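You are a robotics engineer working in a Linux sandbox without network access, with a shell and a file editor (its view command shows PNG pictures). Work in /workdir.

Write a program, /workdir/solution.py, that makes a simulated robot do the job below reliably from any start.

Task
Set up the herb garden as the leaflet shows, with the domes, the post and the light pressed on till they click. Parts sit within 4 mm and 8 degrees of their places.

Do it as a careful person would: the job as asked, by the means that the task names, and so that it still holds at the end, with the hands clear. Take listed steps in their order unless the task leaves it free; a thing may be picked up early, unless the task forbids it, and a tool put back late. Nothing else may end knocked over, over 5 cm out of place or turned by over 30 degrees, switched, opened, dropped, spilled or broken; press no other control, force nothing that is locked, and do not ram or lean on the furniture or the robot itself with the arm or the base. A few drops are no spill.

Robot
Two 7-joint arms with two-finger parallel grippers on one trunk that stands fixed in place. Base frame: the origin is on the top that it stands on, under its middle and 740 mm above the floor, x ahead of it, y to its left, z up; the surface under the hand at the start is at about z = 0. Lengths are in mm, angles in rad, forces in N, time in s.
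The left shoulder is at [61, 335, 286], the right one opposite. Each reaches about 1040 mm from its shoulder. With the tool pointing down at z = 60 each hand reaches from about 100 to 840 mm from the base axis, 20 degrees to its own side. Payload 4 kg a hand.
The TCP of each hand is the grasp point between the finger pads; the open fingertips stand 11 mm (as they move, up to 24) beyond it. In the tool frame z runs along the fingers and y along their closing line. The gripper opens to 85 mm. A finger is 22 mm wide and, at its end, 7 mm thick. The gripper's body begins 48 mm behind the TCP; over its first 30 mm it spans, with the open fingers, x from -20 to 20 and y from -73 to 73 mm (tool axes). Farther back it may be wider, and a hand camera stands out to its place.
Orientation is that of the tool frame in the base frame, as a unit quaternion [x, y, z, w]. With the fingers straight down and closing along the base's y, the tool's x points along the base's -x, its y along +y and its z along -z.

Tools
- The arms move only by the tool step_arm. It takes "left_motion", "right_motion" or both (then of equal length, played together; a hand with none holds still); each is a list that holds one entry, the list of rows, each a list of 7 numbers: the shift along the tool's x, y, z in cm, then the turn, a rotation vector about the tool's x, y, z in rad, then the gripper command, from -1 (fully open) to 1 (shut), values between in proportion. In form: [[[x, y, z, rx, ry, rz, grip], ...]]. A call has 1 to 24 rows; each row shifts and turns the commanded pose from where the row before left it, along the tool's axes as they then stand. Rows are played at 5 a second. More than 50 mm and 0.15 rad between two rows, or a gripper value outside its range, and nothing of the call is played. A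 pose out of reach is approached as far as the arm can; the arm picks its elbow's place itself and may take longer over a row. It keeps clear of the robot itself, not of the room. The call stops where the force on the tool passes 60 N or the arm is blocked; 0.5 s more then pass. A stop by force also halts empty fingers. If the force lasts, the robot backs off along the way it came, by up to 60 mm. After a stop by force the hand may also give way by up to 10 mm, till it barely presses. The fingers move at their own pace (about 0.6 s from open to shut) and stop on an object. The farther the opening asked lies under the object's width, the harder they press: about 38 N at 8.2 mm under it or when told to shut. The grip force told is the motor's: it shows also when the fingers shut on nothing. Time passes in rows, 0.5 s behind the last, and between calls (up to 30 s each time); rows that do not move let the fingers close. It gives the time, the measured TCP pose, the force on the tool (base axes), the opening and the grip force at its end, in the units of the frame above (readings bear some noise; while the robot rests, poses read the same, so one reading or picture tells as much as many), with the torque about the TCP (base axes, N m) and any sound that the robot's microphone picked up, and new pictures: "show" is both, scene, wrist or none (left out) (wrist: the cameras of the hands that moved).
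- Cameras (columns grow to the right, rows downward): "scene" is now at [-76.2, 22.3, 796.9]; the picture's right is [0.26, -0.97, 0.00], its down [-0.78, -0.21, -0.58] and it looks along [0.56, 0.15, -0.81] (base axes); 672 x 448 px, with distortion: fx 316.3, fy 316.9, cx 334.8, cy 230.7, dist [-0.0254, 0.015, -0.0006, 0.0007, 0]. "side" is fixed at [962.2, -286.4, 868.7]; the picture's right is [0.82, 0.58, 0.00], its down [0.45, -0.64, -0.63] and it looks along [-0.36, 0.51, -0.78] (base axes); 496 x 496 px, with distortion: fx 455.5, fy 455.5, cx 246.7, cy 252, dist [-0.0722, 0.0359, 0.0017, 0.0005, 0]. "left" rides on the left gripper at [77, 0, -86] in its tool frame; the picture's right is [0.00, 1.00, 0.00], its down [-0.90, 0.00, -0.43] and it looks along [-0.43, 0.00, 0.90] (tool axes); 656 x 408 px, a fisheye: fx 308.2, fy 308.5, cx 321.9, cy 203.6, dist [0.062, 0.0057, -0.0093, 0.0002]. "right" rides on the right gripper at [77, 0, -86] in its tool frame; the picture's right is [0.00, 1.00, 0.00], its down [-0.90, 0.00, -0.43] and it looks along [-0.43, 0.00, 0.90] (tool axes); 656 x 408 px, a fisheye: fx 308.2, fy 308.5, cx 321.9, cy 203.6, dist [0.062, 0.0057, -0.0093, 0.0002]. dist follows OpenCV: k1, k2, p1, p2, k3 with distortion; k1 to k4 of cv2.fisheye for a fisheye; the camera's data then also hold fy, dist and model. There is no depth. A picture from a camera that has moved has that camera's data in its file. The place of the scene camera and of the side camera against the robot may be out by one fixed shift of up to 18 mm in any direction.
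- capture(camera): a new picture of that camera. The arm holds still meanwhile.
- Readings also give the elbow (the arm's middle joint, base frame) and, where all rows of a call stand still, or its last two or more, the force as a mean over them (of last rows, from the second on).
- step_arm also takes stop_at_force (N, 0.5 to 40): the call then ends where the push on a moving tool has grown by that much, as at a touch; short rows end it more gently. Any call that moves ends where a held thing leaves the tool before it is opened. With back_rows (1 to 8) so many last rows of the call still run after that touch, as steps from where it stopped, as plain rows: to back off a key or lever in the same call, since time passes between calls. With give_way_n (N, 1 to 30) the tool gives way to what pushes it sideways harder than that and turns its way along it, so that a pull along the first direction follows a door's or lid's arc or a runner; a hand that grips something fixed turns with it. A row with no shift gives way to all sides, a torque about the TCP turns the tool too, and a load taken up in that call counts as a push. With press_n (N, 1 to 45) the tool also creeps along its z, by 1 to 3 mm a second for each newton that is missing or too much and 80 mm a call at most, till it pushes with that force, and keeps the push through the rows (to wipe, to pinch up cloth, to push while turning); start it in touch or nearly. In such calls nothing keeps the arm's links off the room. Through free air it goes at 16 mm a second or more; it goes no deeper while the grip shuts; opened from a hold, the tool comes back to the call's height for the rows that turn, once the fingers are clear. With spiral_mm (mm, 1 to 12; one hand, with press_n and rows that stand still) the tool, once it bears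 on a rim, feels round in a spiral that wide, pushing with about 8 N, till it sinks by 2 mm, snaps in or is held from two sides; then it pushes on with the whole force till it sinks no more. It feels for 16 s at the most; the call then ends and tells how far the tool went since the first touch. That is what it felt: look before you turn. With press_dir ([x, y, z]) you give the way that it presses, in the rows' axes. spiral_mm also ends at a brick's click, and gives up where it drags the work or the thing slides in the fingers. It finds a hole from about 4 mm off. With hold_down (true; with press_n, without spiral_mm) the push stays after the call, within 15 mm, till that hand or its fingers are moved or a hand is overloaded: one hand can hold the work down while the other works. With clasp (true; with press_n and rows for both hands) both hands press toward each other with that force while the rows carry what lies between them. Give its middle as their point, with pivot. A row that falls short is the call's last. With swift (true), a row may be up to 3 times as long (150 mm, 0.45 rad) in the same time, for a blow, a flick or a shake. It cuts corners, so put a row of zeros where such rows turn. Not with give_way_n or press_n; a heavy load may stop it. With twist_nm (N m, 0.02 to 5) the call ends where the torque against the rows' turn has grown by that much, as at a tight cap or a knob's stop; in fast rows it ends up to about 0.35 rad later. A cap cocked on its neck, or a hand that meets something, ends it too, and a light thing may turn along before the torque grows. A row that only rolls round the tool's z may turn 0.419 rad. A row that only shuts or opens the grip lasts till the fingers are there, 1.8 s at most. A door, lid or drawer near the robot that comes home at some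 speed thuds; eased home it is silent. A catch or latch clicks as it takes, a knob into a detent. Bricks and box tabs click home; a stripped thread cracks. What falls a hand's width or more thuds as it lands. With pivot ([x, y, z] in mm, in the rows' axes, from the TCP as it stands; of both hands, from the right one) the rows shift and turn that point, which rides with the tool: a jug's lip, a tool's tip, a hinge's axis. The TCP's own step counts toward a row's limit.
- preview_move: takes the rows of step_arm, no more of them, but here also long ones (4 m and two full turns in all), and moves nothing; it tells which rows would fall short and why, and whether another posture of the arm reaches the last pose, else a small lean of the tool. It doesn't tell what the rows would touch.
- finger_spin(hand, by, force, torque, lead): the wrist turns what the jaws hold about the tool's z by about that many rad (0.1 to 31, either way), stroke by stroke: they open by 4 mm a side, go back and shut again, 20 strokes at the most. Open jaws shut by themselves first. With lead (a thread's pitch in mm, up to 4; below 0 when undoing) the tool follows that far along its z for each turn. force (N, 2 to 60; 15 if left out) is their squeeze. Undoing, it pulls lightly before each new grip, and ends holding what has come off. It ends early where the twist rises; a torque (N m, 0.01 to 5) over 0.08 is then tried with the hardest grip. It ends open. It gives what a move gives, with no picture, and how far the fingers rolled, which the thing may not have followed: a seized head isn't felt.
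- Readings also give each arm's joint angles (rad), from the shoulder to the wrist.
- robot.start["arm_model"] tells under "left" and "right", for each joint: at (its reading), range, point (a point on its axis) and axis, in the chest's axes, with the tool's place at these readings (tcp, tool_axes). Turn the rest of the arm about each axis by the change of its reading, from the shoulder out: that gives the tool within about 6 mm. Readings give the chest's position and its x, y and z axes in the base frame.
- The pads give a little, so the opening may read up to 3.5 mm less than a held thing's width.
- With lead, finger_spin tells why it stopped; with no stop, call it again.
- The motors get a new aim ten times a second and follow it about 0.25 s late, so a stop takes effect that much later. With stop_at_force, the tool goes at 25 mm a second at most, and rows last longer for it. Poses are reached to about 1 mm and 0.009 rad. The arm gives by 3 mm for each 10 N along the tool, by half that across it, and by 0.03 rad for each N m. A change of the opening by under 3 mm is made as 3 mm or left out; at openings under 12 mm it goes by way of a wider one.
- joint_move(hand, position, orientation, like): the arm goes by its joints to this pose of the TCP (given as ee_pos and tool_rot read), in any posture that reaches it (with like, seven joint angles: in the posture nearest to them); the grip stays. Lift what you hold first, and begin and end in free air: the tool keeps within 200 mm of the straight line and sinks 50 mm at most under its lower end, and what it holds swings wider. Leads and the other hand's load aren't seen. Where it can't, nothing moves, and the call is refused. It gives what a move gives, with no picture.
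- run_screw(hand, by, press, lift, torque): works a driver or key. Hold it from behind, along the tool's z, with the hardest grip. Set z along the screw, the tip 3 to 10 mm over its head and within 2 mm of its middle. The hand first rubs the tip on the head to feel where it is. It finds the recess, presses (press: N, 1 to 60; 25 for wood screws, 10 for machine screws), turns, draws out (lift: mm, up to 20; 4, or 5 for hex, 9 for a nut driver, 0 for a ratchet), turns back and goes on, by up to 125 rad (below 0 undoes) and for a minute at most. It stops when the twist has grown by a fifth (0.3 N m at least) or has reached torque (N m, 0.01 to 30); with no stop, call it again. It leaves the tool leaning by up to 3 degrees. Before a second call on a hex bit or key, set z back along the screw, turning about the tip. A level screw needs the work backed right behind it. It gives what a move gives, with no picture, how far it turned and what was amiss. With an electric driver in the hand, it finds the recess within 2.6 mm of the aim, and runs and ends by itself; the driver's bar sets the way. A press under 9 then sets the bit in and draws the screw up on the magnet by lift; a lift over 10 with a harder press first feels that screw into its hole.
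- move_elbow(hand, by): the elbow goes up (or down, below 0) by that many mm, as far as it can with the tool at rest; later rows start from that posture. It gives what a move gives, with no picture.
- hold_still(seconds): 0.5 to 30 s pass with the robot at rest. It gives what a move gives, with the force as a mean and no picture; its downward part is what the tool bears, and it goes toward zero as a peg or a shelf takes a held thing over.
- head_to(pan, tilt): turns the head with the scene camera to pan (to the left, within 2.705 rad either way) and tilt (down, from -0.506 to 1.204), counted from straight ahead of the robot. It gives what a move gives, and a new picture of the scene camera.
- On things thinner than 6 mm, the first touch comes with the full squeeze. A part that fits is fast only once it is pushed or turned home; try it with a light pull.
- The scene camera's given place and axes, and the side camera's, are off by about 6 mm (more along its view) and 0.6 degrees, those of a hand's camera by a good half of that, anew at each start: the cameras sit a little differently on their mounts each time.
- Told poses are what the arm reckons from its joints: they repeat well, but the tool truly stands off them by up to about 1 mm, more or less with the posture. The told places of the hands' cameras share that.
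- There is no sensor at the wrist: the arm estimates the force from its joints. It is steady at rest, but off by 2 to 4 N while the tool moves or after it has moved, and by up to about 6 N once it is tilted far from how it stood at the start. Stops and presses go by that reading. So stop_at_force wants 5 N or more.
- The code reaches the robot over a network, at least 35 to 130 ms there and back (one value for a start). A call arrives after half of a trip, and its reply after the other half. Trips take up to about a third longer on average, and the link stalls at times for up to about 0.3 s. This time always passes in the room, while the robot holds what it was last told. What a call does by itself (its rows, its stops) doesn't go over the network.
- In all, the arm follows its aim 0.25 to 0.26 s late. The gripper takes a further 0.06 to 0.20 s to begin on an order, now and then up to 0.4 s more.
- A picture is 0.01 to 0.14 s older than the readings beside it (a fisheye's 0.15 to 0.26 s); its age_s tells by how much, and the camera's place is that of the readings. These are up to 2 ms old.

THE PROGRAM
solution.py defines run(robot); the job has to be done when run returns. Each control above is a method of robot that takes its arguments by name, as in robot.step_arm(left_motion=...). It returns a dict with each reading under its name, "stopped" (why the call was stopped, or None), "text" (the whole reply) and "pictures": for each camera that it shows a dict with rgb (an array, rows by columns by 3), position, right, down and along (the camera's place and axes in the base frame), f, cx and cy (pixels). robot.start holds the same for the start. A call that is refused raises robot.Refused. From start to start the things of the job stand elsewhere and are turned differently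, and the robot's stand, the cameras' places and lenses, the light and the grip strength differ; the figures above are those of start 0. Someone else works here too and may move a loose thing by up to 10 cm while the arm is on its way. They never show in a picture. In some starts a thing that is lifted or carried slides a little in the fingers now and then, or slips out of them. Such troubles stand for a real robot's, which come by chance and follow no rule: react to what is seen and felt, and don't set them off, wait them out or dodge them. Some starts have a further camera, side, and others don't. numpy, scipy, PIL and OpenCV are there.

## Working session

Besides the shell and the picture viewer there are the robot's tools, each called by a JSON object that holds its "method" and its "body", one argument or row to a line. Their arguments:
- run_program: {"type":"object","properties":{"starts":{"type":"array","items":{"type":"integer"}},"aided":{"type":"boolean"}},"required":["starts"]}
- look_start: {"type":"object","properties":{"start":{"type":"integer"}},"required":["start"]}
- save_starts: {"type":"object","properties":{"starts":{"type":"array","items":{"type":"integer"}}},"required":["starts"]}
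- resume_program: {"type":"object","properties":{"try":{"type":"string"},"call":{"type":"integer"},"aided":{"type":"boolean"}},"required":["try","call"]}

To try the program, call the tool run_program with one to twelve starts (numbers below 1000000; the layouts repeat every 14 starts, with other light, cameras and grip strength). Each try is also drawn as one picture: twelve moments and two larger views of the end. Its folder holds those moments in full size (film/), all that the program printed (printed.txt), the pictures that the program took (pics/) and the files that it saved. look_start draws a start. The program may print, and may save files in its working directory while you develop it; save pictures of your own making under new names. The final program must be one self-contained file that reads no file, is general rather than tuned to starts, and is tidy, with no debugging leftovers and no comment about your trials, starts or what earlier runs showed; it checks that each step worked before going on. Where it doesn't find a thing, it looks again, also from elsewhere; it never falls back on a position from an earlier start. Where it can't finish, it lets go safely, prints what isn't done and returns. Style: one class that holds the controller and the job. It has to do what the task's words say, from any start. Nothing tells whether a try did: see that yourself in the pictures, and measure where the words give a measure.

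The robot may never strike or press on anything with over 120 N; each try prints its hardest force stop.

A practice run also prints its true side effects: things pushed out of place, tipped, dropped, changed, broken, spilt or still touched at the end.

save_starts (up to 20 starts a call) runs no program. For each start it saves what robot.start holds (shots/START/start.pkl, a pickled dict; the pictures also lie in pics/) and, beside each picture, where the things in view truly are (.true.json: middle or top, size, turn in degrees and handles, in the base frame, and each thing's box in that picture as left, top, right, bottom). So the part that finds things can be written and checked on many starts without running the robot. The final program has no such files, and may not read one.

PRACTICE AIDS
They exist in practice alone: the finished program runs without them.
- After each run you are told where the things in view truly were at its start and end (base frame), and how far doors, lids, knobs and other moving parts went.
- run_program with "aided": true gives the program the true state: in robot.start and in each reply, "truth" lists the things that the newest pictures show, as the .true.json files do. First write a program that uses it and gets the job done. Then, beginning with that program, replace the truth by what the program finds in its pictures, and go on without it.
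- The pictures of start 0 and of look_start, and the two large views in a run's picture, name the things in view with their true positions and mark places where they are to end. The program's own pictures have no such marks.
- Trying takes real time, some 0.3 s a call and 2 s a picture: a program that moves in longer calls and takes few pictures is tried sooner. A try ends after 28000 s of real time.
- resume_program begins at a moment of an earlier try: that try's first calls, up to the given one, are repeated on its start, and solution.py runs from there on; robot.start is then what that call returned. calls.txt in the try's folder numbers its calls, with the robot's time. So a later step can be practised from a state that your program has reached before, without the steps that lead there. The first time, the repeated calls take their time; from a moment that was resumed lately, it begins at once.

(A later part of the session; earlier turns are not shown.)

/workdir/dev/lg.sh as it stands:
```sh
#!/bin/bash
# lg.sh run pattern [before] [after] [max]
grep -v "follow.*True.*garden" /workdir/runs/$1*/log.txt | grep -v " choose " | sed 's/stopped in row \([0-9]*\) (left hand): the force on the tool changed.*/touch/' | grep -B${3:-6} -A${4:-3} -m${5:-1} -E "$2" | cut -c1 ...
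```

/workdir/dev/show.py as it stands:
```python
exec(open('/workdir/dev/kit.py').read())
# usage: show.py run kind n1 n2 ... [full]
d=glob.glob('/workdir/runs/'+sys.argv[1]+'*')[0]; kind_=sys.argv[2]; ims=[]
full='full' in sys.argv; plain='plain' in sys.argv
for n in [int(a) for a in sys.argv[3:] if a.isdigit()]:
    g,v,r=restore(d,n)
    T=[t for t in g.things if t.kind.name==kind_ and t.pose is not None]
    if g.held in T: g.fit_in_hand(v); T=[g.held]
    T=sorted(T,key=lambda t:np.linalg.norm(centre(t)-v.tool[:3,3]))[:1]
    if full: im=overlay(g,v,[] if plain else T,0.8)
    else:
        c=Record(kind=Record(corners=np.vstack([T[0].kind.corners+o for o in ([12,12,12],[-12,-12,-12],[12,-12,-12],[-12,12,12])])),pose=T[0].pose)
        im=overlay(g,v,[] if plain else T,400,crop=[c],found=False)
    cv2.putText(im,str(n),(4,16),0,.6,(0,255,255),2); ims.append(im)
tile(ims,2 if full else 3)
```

{"method": "run_program", "body": {
  "starts": [73,74,75,76,77,78,79],
  "aided": true
}}

```text
start 73: the program ran to its end; ended at 728 s after 469 calls; force stops 0; side effects: none; picture: runs/032_start73/film.png
truly, at the start (base frame, mm): herb garden tank middle [574.0, 232.0, 39.0], turned 1.0 degrees; grow deck middle [809.0, 170.0, 22.0], turned -90.0 degrees; grow basket middle [378.0, 325.0, 36.0], turned 13.0 degrees; peat plug middle [224.0, 363.0, 28.0], turned -168.0 degrees; grow basket middle [369.0, 202.0, 36.0], turned -180.0 degrees; peat plug middle [317.0, 334.0, 38.0], turned 8.0 degrees; grow basket middle [441.0, 99.0, 19.0], turned 79.0 degrees; peat plug middle [164.0, 60.0, 38.0], turned 170.0 degrees; grow dome middle [229.0, 292.0, 25.0], turned -180.0 degrees; grow dome middle [229.0, 202.0, 25.0], turned -180.0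 degrees; grow dome middle [229.0, 112.0, 25.0], turned -180.0 degrees; lamp post middle [171.0, 202.0, 24.0], turned 0.0 degrees; grow light middle [1029.0, 162.0, 20.0], turned 8.0 degrees; herb garden leaflet middle [583.0, -106.0, 133.0], turned 177.0 degrees; herb garden parts board middle [275.0, 202.0, 12.0], turned -180.0 degrees
truly, at the end (base frame, mm): herb garden tank middle [572.0, 231.0, 39.0], turned 2.0 degrees; grow deck middle [573.0, 216.0, 84.0], turned -178.0 degrees; grow basket middle [659.0, 218.0, 69.0], turned -3.0 degrees; peat plug middle [488.0, 212.0, 74.0], turned 110.0 degrees; grow basket middle [574.0, 215.0, 69.0], turned -176.0 degrees; peat plug middle [658.0, 219.0, 74.0], turned -80.0 degrees; grow basket middle [489.0, 213.0, 69.0], turned 70.0 degrees; peat plug middle [575.0, 214.0, 74.0], turned -131.0 degrees; grow dome middle [489.0, 213.0, 101.0], turned -109.0 degrees; grow dome middle [574.0, 215.0, 101.0], turned 51.0 degrees; grow dome middle [659.0, 218.0, 101.0], turned -128.0 degrees; lamp post middle [570.0, 288.0, 150.0], turned 2.0 degrees; grow light middle [571.0, 246.0, 242.0], turned 2.0 degrees; herb garden leaflet middle [583.0, -106.0, 133.0], turned 177.0 degrees
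Setback: the basket slipped out
Setback: the basket slipped out
Setback: the tank has shifted
The herb garden is set up. | sim 728 real 688

start 74: the program ran to its end; ended at 687 s after 437 calls; force stops 0; side effects: none; picture: runs/032_start74/film.png
truly, at the start (base frame, mm): herb garden tank middle [577.0, 220.0, 39.0], turned 77.0 degrees; grow deck middle [830.0, 183.0, 22.0], turned -93.0 degrees; grow basket middle [235.0, 127.0, 36.0], turned 26.0 degrees; peat plug middle [311.0, 283.0, 38.0], turned 175.0 degrees; grow basket middle [459.0, 189.0, 20.0], turned -75.0 degrees; peat plug middle [201.0, 345.0, 38.0], turned -169.0 degrees; grow basket middle [402.0, 104.0, 36.0], turned 171.0 degrees; peat plug middle [295.0, 104.0, 38.0], turned 175.0 degrees; grow dome middle [402.0, 348.0, 21.0], turned -63.0 degrees; grow dome middle [244.0, 214.0, 25.0], turned 33.0 degrees; grow dome middle [189.0, 46.0, 23.0], turned -32.0 degrees; lamp post middle [178.0, 205.0, 24.0], turned -5.0 degrees; grow light middle [983.0, 167.0, 21.0], turned -92.0 degrees; herb garden leaflet middle [522.0, -92.0, 133.0], turned 178.0 degrees; herb garden parts board middle [281.0, 196.0, 12.0], turned 175.0 degrees
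truly, at the end (base frame, mm): herb garden tank middle [577.0, 220.0, 39.0], turned 77.0 degrees; grow deck middle [593.0, 216.0, 84.0], turned -103.0 degrees; grow basket middle [574.0, 133.0, 69.0], turned 19.0 degrees; peat plug middle [612.0, 301.0, 74.0], turned 145.0 degrees; grow basket middle [612.0, 300.0, 69.0], turned -137.0 degrees; peat plug middle [594.0, 217.0, 74.0], turned 87.0 degrees; grow basket middle [594.0, 216.0, 69.0], turned 138.0 degrees; peat plug middle [574.0, 135.0, 74.0], turned -152.0 degrees; grow dome middle [612.0, 300.0, 101.0], turned -25.0 degrees; grow dome middle [594.0, 216.0, 101.0], turned -5.0 degrees; grow dome middle [574.0, 133.0, 101.0], turned 99.0 degrees; lamp post middle [521.0, 233.0, 150.0], turned 77.0 degrees; grow light middle [562.0, 223.0, 242.0], turned 76.0 degrees; herb garden leaflet middle [522.0, -92.0, 133.0], turned 178.0 degrees
The herb garden is set up. | sim 687 real 639

start 75: the program ran to its end; ended at 597 s after 410 calls; force stops 0; side effects: none; picture: runs/032_start75/film.png
truly, at the start (base frame, mm): herb garden tank middle [553.0, 207.0, 39.0], turned -88.0 degrees; grow deck middle [733.0, 196.0, 22.0], turned -94.0 degrees; grow basket middle [342.0, 330.0, 36.0], turned -81.0 degrees; peat plug middle [279.0, 284.0, 38.0], turned -177.0 degrees; grow basket middle [355.0, 197.0, 36.0], turned -177.0 degrees; peat plug middle [215.0, 337.0, 38.0], turned 103.0 degrees; grow basket middle [360.0, 107.0, 36.0], turned -177.0 degrees; peat plug middle [288.0, 104.0, 38.0], turned -177.0 degrees; grow dome middle [211.0, 280.0, 25.0], turned -177.0 degrees; grow dome middle [238.0, 204.0, 25.0], turned 158.0 degrees; grow dome middle [192.0, 47.0, 25.0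], turned 4.0 degrees; lamp post middle [158.0, 188.0, 24.0], turned 3.0 degrees; grow light middle [885.0, 185.0, 21.0], turned -94.0 degrees; herb garden leaflet middle [598.0, -101.0, 133.0], turned 174.0 degrees; herb garden parts board middle [262.0, 193.0, 12.0], turned -177.0 degrees
truly, at the end (base frame, mm): herb garden tank middle [553.0, 207.0, 39.0], turned -88.0 degrees; grow deck middle [537.0, 206.0, 84.0], turned -88.0 degrees; grow basket middle [534.0, 290.0, 69.0], turned -143.0 degrees; peat plug middle [539.0, 206.0, 74.0], turned 177.0 degrees; grow basket middle [541.0, 120.0, 69.0], turned 146.0 degrees; peat plug middle [533.0, 290.0, 74.0], turned 40.0 degrees; grow basket middle [538.0, 206.0, 69.0], turned 167.0 degrees; peat plug middle [541.0, 120.0, 74.0], turned -164.0 degrees; grow dome middle [534.0, 290.0, 101.0], turned 116.0 degrees; grow dome middle [538.0, 206.0, 101.0], turned -151.0 degrees; grow dome middle [541.0, 120.0, 101.0], turned -3.0 degrees; lamp post middle [610.0, 210.0, 150.0], turned -88.0 degrees; grow light middle [568.0, 207.0, 242.0], turned -87.0 degrees; herb garden leaflet middle [598.0, -101.0, 133.0], turned 174.0 degrees
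The herb garden is set up. | sim 597 real 576

start 76: the program ran to its end; ended at 705 s after 444 calls; force stops 0; side effects: none; picture: runs/032_start76/film.png
truly, at the start (base frame, mm): herb garden tank middle [586.0, 164.0, 39.0], turned -80.0 degrees; grow deck middle [791.0, 199.0, 22.0], turned 76.0 degrees; grow basket middle [453.0, 327.0, 19.0], turned 38.0 degrees; peat plug middle [212.0, 332.0, 38.0], turned -5.0 degrees; grow basket middle [364.0, 207.0, 36.0], turned 178.0 degrees; peat plug middle [218.0, 281.0, 38.0], turned 135.0 degrees; grow basket middle [456.0, 119.0, 20.0], turned -126.0 degrees; peat plug middle [343.0, 142.0, 38.0], turned -16.0 degrees; grow dome middle [275.0, 368.0, 22.0], turned -148.0 degrees; grow dome middle [225.0, 212.0, 25.0], turned 178.0 degrees; grow dome middle [222.0, 122.0, 25.0], turned 178.0 degrees; lamp post middle [167.0, 213.0, 24.0], turned -2.0 degrees; grow light middle [990.0, 143.0, 21.0], turned -74.0 degrees; herb garden leaflet middle [574.0, -103.0, 133.0], turned 179.0 degrees; herb garden parts board middle [270.0, 210.0, 12.0], turned 178.0 degrees
truly, at the end (base frame, mm): herb garden tank middle [586.0, 163.0, 39.0], turned -80.0 degrees; grow deck middle [569.0, 160.0, 84.0], turned 100.0 degrees; grow basket middle [554.0, 244.0, 69.0], turned -39.0 degrees; peat plug middle [585.0, 77.0, 74.0], turned 58.0 degrees; grow basket middle [568.0, 160.0, 69.0], turned 151.0 degrees; peat plug middle [555.0, 245.0, 74.0], turned 102.0 degrees; grow basket middle [584.0, 78.0, 69.0], turned -148.0 degrees; peat plug middle [569.0, 159.0, 74.0], turned -10.0 degrees; grow dome middle [584.0, 78.0, 101.0], turned 90.0 degrees; grow dome middle [554.0, 244.0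, 101.0], turned 117.0 degrees; grow dome middle [568.0, 160.0, 101.0], turned 136.0 degrees; lamp post middle [642.0, 173.0, 150.0], turned -80.0 degrees; grow light middle [600.0, 166.0, 242.0], turned -81.0 degrees; herb garden leaflet middle [574.0, -103.0, 133.0], turned 179.0 degrees
The herb garden is set up. | sim 705 real 653

start 77: the program ran to its end; ended at 770 s after 516 calls; force stops 0; side effects: none; picture: runs/032_start77/film.png
truly, at the start (base frame, mm): herb garden tank middle [591.0, 217.0, 39.0], turned 99.0 degrees; grow deck middle [812.0, 189.0, 22.0], turned -78.0 degrees; grow basket middle [384.0, 300.0, 36.0], turned 100.0 degrees; peat plug middle [231.0, 289.0, 38.0], turned -8.0 degrees; grow basket middle [394.0, 222.0, 36.0], turned 141.0 degrees; peat plug middle [305.0, 197.0, 38.0], turned 175.0 degrees; grow basket middle [371.0, 145.0, 36.0], turned 170.0 degrees; peat plug middle [317.0, 362.0, 28.0], turned -108.0 degrees; grow dome middle [194.0, 365.0, 23.0], turned 137.0 degrees; grow dome middle [235.0, 176.0, 25.0], turned -77.0 degrees; grow dome middle [145.0, 58.0, 20.0], turned 104.0 degrees; lamp post middle [180.0, 208.0, 24.0], turned -5.0 degrees; grow light middle [1012.0, 204.0, 23.0], turned 132.0 degrees; herb garden leaflet middle [517.0, -101.0, 133.0], turned 178.0 degrees; herb garden parts board middle [283.0, 199.0, 12.0], turned 175.0 degrees
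truly, at the end (base frame, mm): herb garden tank middle [591.0, 217.0, 39.0], turned 99.0 degrees; grow deck middle [607.0, 219.0, 84.0], turned -81.0 degrees; grow basket middle [621.0, 135.0, 69.0], turned 44.0 degrees; peat plug middle [609.0, 219.0, 74.0], turned -82.0 degrees; grow basket middle [595.0, 303.0, 69.0], turned 105.0 degrees; peat plug middle [620.0, 136.0, 74.0], turned -176.0 degrees; grow basket middle [608.0, 219.0, 69.0], turned 147.0 degrees; peat plug middle [596.0, 303.0, 74.0], turned -152.0 degrees; grow dome middle [595.0, 303.0, 101.0], turned 145.0 degrees; grow dome middle [608.0, 219.0, 101.0], turned 26.0 degrees; grow dome middle [621.0, 135.0, 101.0], turned 19.0 degrees; lamp post middle [535.0, 209.0, 150.0], turned 99.0 degrees; grow light middle [577.0, 214.0, 242.0], turned 98.0 degrees; herb garden leaflet middle [517.0, -101.0, 133.0], turned 178.0 degrees
Setback: the dome doesn't click
Setback: the dome has shifted
The herb garden is set up. | sim 770 real 747

start 78: the program ran to its end; ended at 674 s after 443 calls; force stops 0; side effects: none; picture: runs/032_start78/film.png
truly, at the start (base frame, mm): herb garden tank middle [558.0, 177.0, 39.0], turned -83.0 degrees; grow deck middle [821.0, 218.0, 22.0], turned -91.0 degrees; grow basket middle [352.0, 302.0, 36.0], turned 71.0 degrees; peat plug middle [187.0, 364.0, 28.0], turned -5.0 degrees; grow basket middle [369.0, 202.0, 36.0], turned -180.0 degrees; peat plug middle [297.0, 202.0, 38.0], turned -180.0 degrees; grow basket middle [394.0, 104.0, 36.0], turned -120.0 degrees; peat plug middle [327.0, 120.0, 38.0], turned 179.0 degrees; grow dome middle [248.0, 329.0, 25.0], turned 20.0 degrees; grow dome middle [229.0, 202.0, 25.0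], turned -180.0 degrees; grow dome middle [229.0, 112.0, 25.0], turned -180.0 degrees; lamp post middle [171.0, 202.0, 24.0], turned 0.0 degrees; grow light middle [1027.0, 222.0, 21.0], turned -165.0 degrees; herb garden leaflet middle [586.0, -89.0, 133.0], turned -178.0 degrees; herb garden parts board middle [275.0, 202.0, 12.0], turned -180.0 degrees
truly, at the end (base frame, mm): herb garden tank middle [558.0, 177.0, 39.0], turned -83.0 degrees; grow deck middle [542.0, 174.0, 84.0], turned -83.0 degrees; grow basket middle [532.0, 259.0, 69.0], turned 29.0 degrees; peat plug middle [554.0, 88.0, 74.0], turned -166.0 degrees; grow basket middle [554.0, 89.0, 69.0], turned 158.0 degrees; peat plug middle [542.0, 176.0, 74.0], turned -179.0 degrees; grow basket middle [542.0, 175.0, 69.0], turned -139.0 degrees; peat plug middle [531.0, 259.0, 74.0], turned -143.0 degrees; grow dome middle [542.0, 175.0, 101.0], turned -73.0 degrees; grow dome middle [532.0, 259.0, 101.0], turned -94.0 degrees; grow dome middle [554.0, 89.0, 101.0], turned 133.0 degrees; lamp post middle [614.0, 184.0, 150.0], turned -83.0 degrees; grow light middle [572.0, 178.0, 242.0], turned -83.0 degrees; herb garden leaflet middle [586.0, -89.0, 133.0], turned -178.0 degrees
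The herb garden is set up. | sim 674 real 632

start 79: the program ran to its end; ended at 647 s after 430 calls; force stops 0; side effects: none; picture: runs/032_start79/film.png
truly, at the start (base frame, mm): herb garden tank middle [571.0, 224.0, 39.0], turned -55.0 degrees; grow deck middle [802.0, 230.0, 22.0], turned -92.0 degrees; grow basket middle [325.0, 310.0, 36.0], turned -65.0 degrees; peat plug middle [230.0, 282.0, 38.0], turned -176.0 degrees; grow basket middle [362.0, 196.0, 36.0], turned -179.0 degrees; peat plug middle [290.0, 196.0, 38.0], turned -179.0 degrees; grow basket middle [363.0, 106.0, 36.0], turned -179.0 degrees; peat plug middle [155.0, 59.0, 38.0], turned 43.0 degrees; grow dome middle [213.0, 359.0, 21.0], turned 127.0 degrees; grow dome middle [222.0, 195.0, 25.0], turned -179.0 degrees; grow dome middle [223.0, 105.0, 25.0], turned -179.0 degrees; lamp post middle [164.0, 194.0, 24.0], turned 1.0 degrees; grow light middle [1013.0, 240.0, 21.0], turned -99.0 degrees; herb garden leaflet middle [487.0, -90.0, 133.0], turned 175.0 degrees; herb garden parts board middle [268.0, 195.0, 12.0], turned -179.0 degrees
truly, at the end (base frame, mm): herb garden tank middle [570.0, 224.0, 39.0], turned -56.0 degrees; grow deck middle [557.0, 215.0, 84.0], turned -56.0 degrees; grow basket middle [557.0, 214.0, 69.0], turned -80.0 degrees; peat plug middle [507.0, 285.0, 74.0], turned 154.0 degrees; grow basket middle [508.0, 285.0, 69.0], turned 177.0 degrees; peat plug middle [558.0, 214.0, 74.0], turned -166.0 degrees; grow basket middle [605.0, 144.0, 69.0], turned -162.0 degrees; peat plug middle [605.0, 144.0, 74.0], turned 103.0 degrees; grow dome middle [508.0, 285.0, 101.0], turned 159.0 degrees; grow dome middle [605.0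, 144.0, 101.0], turned 114.0 degrees; grow dome middle [557.0, 214.0, 101.0], turned -155.0 degrees; lamp post middle [617.0, 256.0, 150.0], turned -56.0 degrees; grow light middle [583.0, 233.0, 242.0], turned -56.0 degrees; herb garden leaflet middle [487.0, -90.0, 133.0], turned 175.0 degrees
Setback: stopped in row 4 (left hand): the arm was blocked; the commanded pose is now the measured one
The herb garden is set up. | sim 647 real 627
```

```bash
cd /workdir; W=200 dev/lg.sh 032_start77 "doesn't click" 16 14 1; echo; W=200 dev/lg.sh 032_start79 "Setback" 5 5 1; echo; W=200 dev/lg.sh 032_start73 "tank has shifted" 12 4 1
```

```text
 374.1 FETCH dome at [192.4 363.8  21.4] tilt 20.0 yaw -180.0 | err [-1.3 -1.3 -1.7] true tilt 22 yaw 137 grip at [-4.  -4.  26.4] lean 46 head 33 w 48.0
 382.2   follow v62 True agree 0.51->0.80/38 moved [-0.5 -5.   0.1] 0.2 dome at [191.9 358.8  21.5] tilt 20.0 yaw -179.8 | err [-1.9 -6.3 -1.6] true tilt 22 yaw 137
 385.7   follow v63 True agree 0.74->0.74/42 moved [-0.1 -0.3  0.1] 0.6 dome at [191.7 358.5  21.5] tilt 20.0 yaw -179.2 | err [-2.1 -6.6 -1.5] true tilt 22 yaw 137
 394.9   in hand v64 agree 0.74/31 w 44.9 [ 0.2  0.3 -4.9] [-0.3 -2.8 -0.1] dome at [192.9 362.2  70.8] tilt 22.1 yaw -179.4 | err [ 0.1 -2.8  0.8] true tilt 22 yaw 135
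 394.9 INSERT dome 7 lean 27 head 53
 399.7   in hand v65 agree 0.82/31 w 44.9 [ 0.4  0.1 -0.1] [-0.  -0.3 -0. ] dome at [594.5 303.1 141.6] tilt 0.5 yaw -171.9 | err [-0.3 -2.   0.5] true tilt 1 yaw 140
 403.6      {'stop_at_force': 7} off [ 1.  -1.   9.5] F [-1.6 -1.3  1.1] w 48.8 touch
 405.8      {'press_n': 10} off [ 1.7 -1.   7.5] F [-1.5 -1.1  9.1] w 48.8  
 407.6      {'press_n': 22} off [ 2.3 -0.8  3.7] F [-3.3 -0.5 21.1] w 48.8  
 409.4      {'press_n': 32} off [ 2.6 -0.3  0.2] F [-8.   0.6 33.4] w 48.8  
 410.8      {'press_n': 3} off [ 1.4 -0.5  0.3] F [0.4 0.1 3. ] w 48.8  
 415.9   follow v67 True agree 0.62->0.70/40 moved [1.1 0.1 2.4] 0.2 dome at [595.3 303.  103. ] tilt 0.2 yaw -171.4 | err [-3.4 -6.1 -2. ] true tilt 20 yaw 140
 415.9 PRESS dome at [594.4 304.4  99.9] tilt 0.0 yaw -171.5 | err [-4.4 -4.6 -5.1] true tilt 20 yaw 140
 425.1      {'stop_at_force': 6} [594.5 302.8 148.4] F [ 2.  -0.7  1. ] w 0.0 touch
 426.9      {'press_n': 10} [594.5 302.8 147.9] F [0.7 0.3 9.9] w 0.0  
 428.2      {'press_n': 3} [594.3 302.6 148.2] F [ 2.2 -0.1  3.9] w 0.0  
Setback: the dome doesn't click
 460.5   follow v72 True agree 0.54->0.78/115 moved [3.7 3.1 5.3] 3.6 dome at [597.3 307.1 105.2] tilt 3.6 yaw 53.5 | err [-1.4 -2.   0.1] true tilt 20 yaw 141
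 460.5 find_missing 4 views up to v72 True ['dome at [597.3 307.1 105.2] tilt 3.6 yaw 53.5 | err [-1.4 -2.   0.1] true tilt 20 yaw 141']
 460.5 FETCH dome at [143.9  56.   19.6] tilt 15.0 yaw -40.0 | err [-0.9 -2.  -0.4] true tilt 15 yaw 104 grip at [ 0.   0.  24.3] lean 15 head -99 w 48.0
 471.6   follow v73 True agree 0.31->0.67/45 moved [3.2 4.  0. ] 0.6 dome at [147.   60.   19.7] tilt 15.0 yaw -40.6 | err [ 2.3  1.9 -0.4] true tilt 15 yaw 104
Setback: the dome has shifted
 476.0 FETCH dome at [147.   60.   19.7] tilt 15.0 yaw -40.6 | err [ 2.3  1.9 -0.4] true tilt 15 yaw 104 grip at [ 3.3  1.9 25.5] lean 13 head -9 w 48.0
 483.5   follow v74 True agree 0.62->0.75/43 moved [-1.4 -1.5 -0. ] 0.2 dome at [145.6  58.5  19.6] tilt 15.0 yaw -40.8 | err [ 0.8  0.4 -0.4] true tilt 15 yaw 104
 486.6   follow v75 True agree 0.73->0.73/48 moved [-0.5  0.1 -0.1] 0.3 dome at [145.   58.6  19.6] tilt 15.0 yaw -41.1 | err [ 0.3  0.6 -0.5] true tilt 15 yaw 104
 492.5   in hand v76 agree 0.72/34 w 44.9 [-1.2  0.2  0.3] [-0.5  0.3 -0.1] dome at [143.7  58.8  63.1] tilt 14.8 yaw -41.0 | err [-0.   0.7 -0.9] true tilt 16 yaw 101
 492.5 INSERT dome 9 lean 10 head -82
 498.9   in hand v77 agree 0.78/34 w 44.9 [0.5 0.1 0. ] [-0.1 -0.1 -0.1] dome at [620.1 132.1 140.7] tilt 0.3 yaw -111.3 | err [ 0.3  2.1 -0.3] true tilt 2 yaw 30
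 502.2      {'stop_at_force': 7} off [-0.6  0.3  4.9] F [ 0.3  0.7 -1.1] w 48.8 touch
 504.4      {'press_n': 10} off [-0.   0.1  2.6] F [-3.4  2.5 10.7] w 48.8  
 506.1      {'press_n': 22} off [ 0.5 -0.2  1.9] F [-6.8  3.3 21.4] w 48.8  

 138.0 garden tank 0.71/217 deck 0.86/376
 138.0 FETCH light at [1012.1  241.2   21. ] tilt 0.0 yaw -99.3 | err [-0.1  0.1 -0. ] true tilt 0 yaw -99 grip at [-0.  54.1 24.7] lean 56 head -9 w 38.0
 148.9   follow v21 True agree 0.85->0.90/65 moved [-0.9 -0.2 -0.1] 0.0 light at [1011.2  241.    21. ] tilt 0.0 yaw -99.3 | err [-1.  -0.1 -0.1] true tilt 0 yaw -99
 152.0   follow v22 True agree 0.89->0.89/42 moved [-0.   0.2 -0. ] 0.2 light at [1011.2  241.1   21. ] tilt 0.1 yaw -99.6 | err [-1.1  0.  -0.1] true tilt 0 yaw -99
 159.5      {} [1026.9  237.8   47.9] F [-0.1 -1.4 -1.3] w 38.1 stopped in row 4 (left hand): the arm was blocked; the commanded pose is now the measured  
Setback: stopped in row 4 (left hand): the arm was blocked; the commanded pose is now the measured one
 164.3 SETDOWN [812.  248.9  10. ] -96
 171.3   in hand v23 agree 0.86/29 w 38.1 [ 0.3 -0.1  0.2] [-0.4  0.4 -0.1] light at [841.2 247.1  56.8] tilt 0.4 yaw -96.1 | err [-1.1  0.  -0.2] true tilt 1 yaw -96
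 174.6      {'stop_at_force': 5} [865.7 243.8  34.6] F [ 0.  -0.8  0.1] w 38.1 touch
 179.3   follow v24 True agree 0.89->0.93/72 moved [ 0.5 -0.5 -0. ] 0.0 light at [842.5 245.5  21. ] tilt 0.0 yaw -95.9 | err [-0.8 -0.6 -0. ] true tilt 0 yaw -96
 179.3 FETCH basket at [362.2 107.7  36. ] tilt 0.0 yaw -13.9 | err [-0.1  0.6 -0. ] true tilt 0 yaw -179 grip at [ 0.   0.  67.1] lean 0 head -44 w 43.5

 514.5 PRESS dome at [660.3 217.2  99.9] tilt 0.0 yaw -148.5 | err [ 5.   0.1 -2.1] true tilt 0 yaw -128
 524.2      {'press_n': 10} [657.  217.  139.3] F [-1.9  2.3 10.1] w 0.0  
 524.2        heard: snap ['dome', 'dome', 'dome']
 526.3      {'press_n': 32} [657.5 217.  137.7] F [-10.3   3.3  33.4] w 0.0  
 527.6      {'press_n': 3} [657.2 217.1 138.2] F [0.4 1.1 3.6] w 0.0  
 529.0    clicked True
 529.0 FETCH post at [169.1 199.   23.9] tilt 89.7 yaw 0.2 | err [-0.1 -2.1 -0.2] true tilt 90 yaw 0 grip at [  0.   14.2 100.2] lean 20 head -90 w 24
 536.7   follow v82 True agree 0.65->0.70/96 moved [-0.9  1.3  0.2] 0.2 post at [168.4 200.4  23.9] tilt 89.9 yaw 0.2 | err [-0.9 -0.7 -0.2] true tilt 90 yaw 0
 539.9   follow v83 True agree 0.69->0.70/92 moved [0.2 2.  0.1] 0.1 post at [168.5 202.4  23.8] tilt 89.9 yaw 0.2 | err [-0.7  1.3 -0.2] true tilt 90 yaw 0
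 545.3   in hand v84 agree 0.53/57 w 21.6 [1.  3.7 1. ] [12.7 -0.2 -4.6] post at [168.4 202.4  67.3] tilt 90.2 yaw 0.4 | err [0.1 0.3 1.3] true tilt 90 yaw 1
 545.3 SETDOWN [619.6  91.4   0. ] 99
 556.7   in hand v85 agree 0.77/58 w 21.6 [-1.4  0.7  2.4] [-2.5 -0.   0. ] post at [621.7  90.  143.1] tilt 1.0 yaw 96.5 | err [ 1.4  2.9 -1.9] true tilt 1 yaw 96
Setback: the tank has shifted
 583.8   follow v88 True agree 0.50->0.76/512 moved [-3.  -1.4 -0. ] 0.7 tank at [570.1 229.2  39. ] tilt 0.0 yaw 2.1 | err [-0.1 -1.  -0. ] true tilt 0 yaw 2
 583.8 garden tank 0.66/118 deck 0.88/197 basket 0.25/2 plug 0.00/0 dome 0.68/83 basket 0.63/21 plug 0.00/0 dome 0.60/15 basket 0.77/35 plug 0.00/0 dome 0.72/41
 583.8 SETDOWN [643.7  59.9   0. ] 110
 595.9   in hand v89 agree 0.83/53 w 21.1 [0.9 2.  0.7] [ 5.6 -0.1 -1.2] post at [646.3  61.  145.6] tilt 0.9 yaw 115.7 | err [ 1.1  1.9 -3.4] true tilt 1 yaw 112
```

View /workdir/runs/032_start73/film.png

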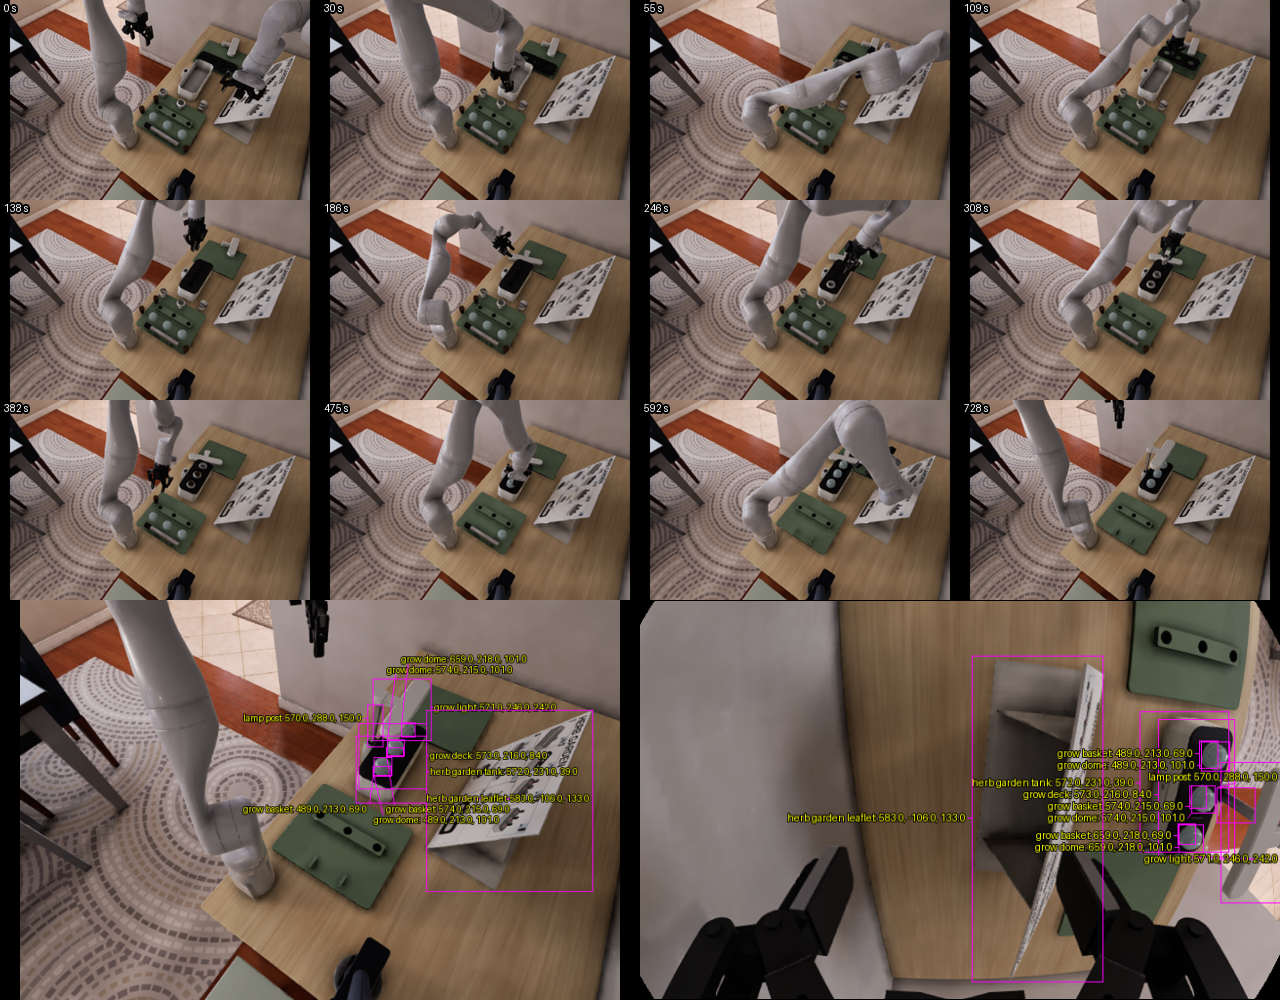

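```bash
cd /workdir; ls; ls runs | head -30; find . -iname "*leaf*" | head
```

```text
dev
pics
runs
shots
solution.py
start0
v
002_start0
003_start0
004_start0
005_start0
006_start3
007_start3
008_start14
008_start15
008_start16
008_start17
008_start18
008_start19
008_start20
009_start21
009_start22
009_start23
009_start24
009_start25
009_start26
009_start27
010_start9
011_start8
012_start8
013_start8
014_start8
015_start28
015_start29
015_start30
015_start31
015_start32
./v/leaf2.png
./v/leaf1.png
./v/leaf0.png
./runs/002_start0/leaf2.pkl
./runs/002_start0/leaf1.pkl
./runs/002_start0/leaf0.pkl
./runs/003_start0/leaf2.pkl
./runs/003_start0/leaf1.pkl
./runs/003_start0/leaf0.pkl
```

View /workdir/v/leaf1.png

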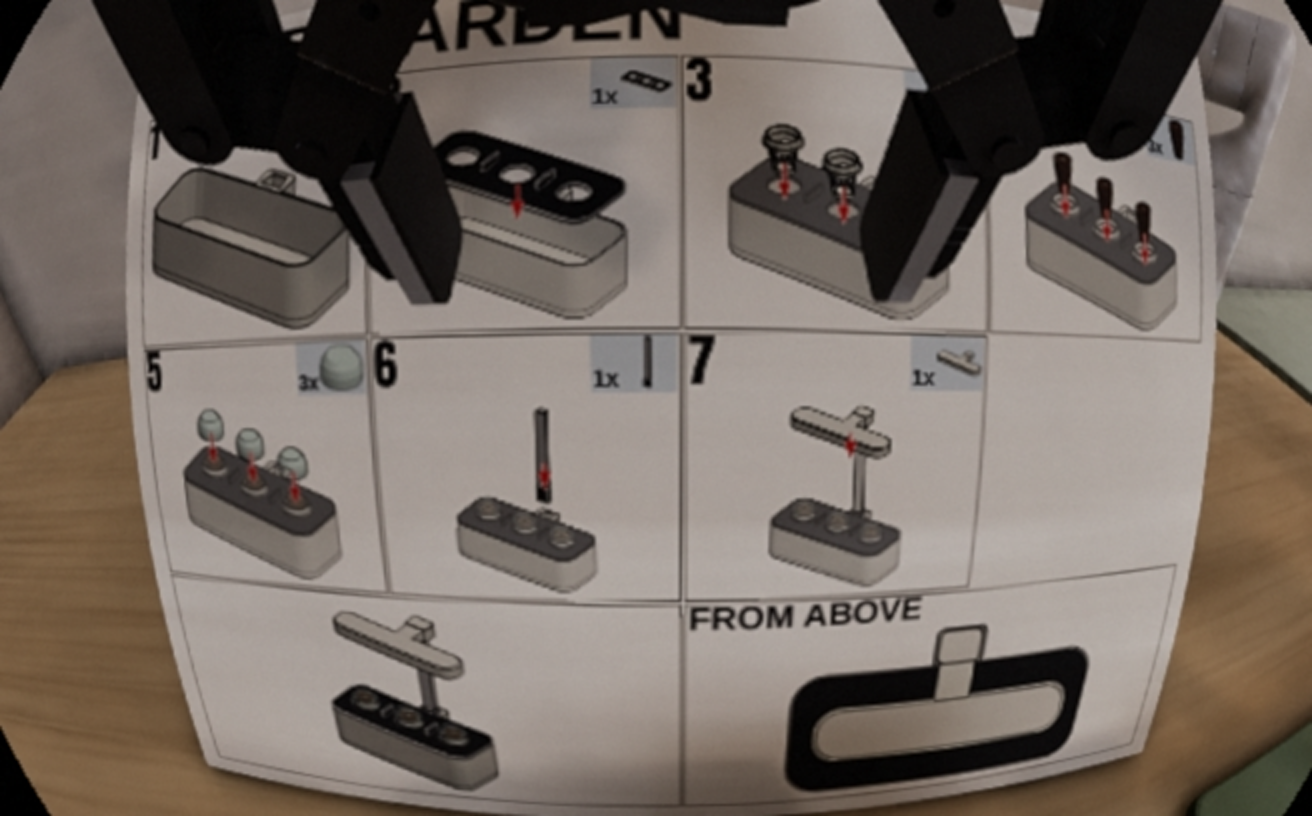

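```bash
cd /workdir; python dev/show.py 032_start73 deck 12 13 14 plain 2>&1 | tail -3; grep -n "deck" runs/032_start73/log.txt | head -8 | cut -c1-150
```

```text
1:  63.0   follow v11 False agree 0.32->0.32/1023 moved [0. 0. 0.] 0.0 deck at [572.6 215.2  83.5] tilt 0.0 yaw 1.5 | err [-236.4   45.2   61.5] true 
8:  63.0    deck at [807.1 169.   21.5] tilt 0.0 yaw -90.2 | err [-0.2 -0.1 -0.5] true tilt 0 yaw -90
22:  63.0 FETCH deck at [807.1 169.   21.5] tilt 0.0 yaw -90.2 | err [-0.2 -0.1 -0.5] true tilt 0 yaw -90 grip at [-43.   -3.5  38.3] lean 8 head -0 w
23:  98.6   follow v12 True agree 0.74->0.76/125 moved [ 1.  -0.2  0.1] 0.2 deck at [808.  168.9  21.6] tilt 0.2 yaw -90.3 | err [ 0.8 -0.3 -0.4] true
24: 101.7   follow v13 True agree 0.82->0.82/122 moved [-0.1  0.3  0.2] 0.1 deck at [808.  169.1  21.8] tilt 0.3 yaw -90.2 | err [ 0.7  0.  -0.2] true
25: 109.3   in hand v14 agree 0.88/140 w 4.8 [-0.4  0.  -0.3] [ 0.1  0.  -0.1] deck at [806.5 169.6  66.3] tilt 0.2 yaw -90.1 | err [0.2 0.5 0.3] true
26: 109.3 INSERT deck 0 lean 8 head -89
27: 115.0   in hand v15 agree 0.83/140 w 4.8 [-0.1 -0.  -0.4] [ 0.1  0.1 -0.1] deck at [572.7 213.9 120. ] tilt 0.5 yaw -178.1 | err [ 0.4 -0.2  1. ] 
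```

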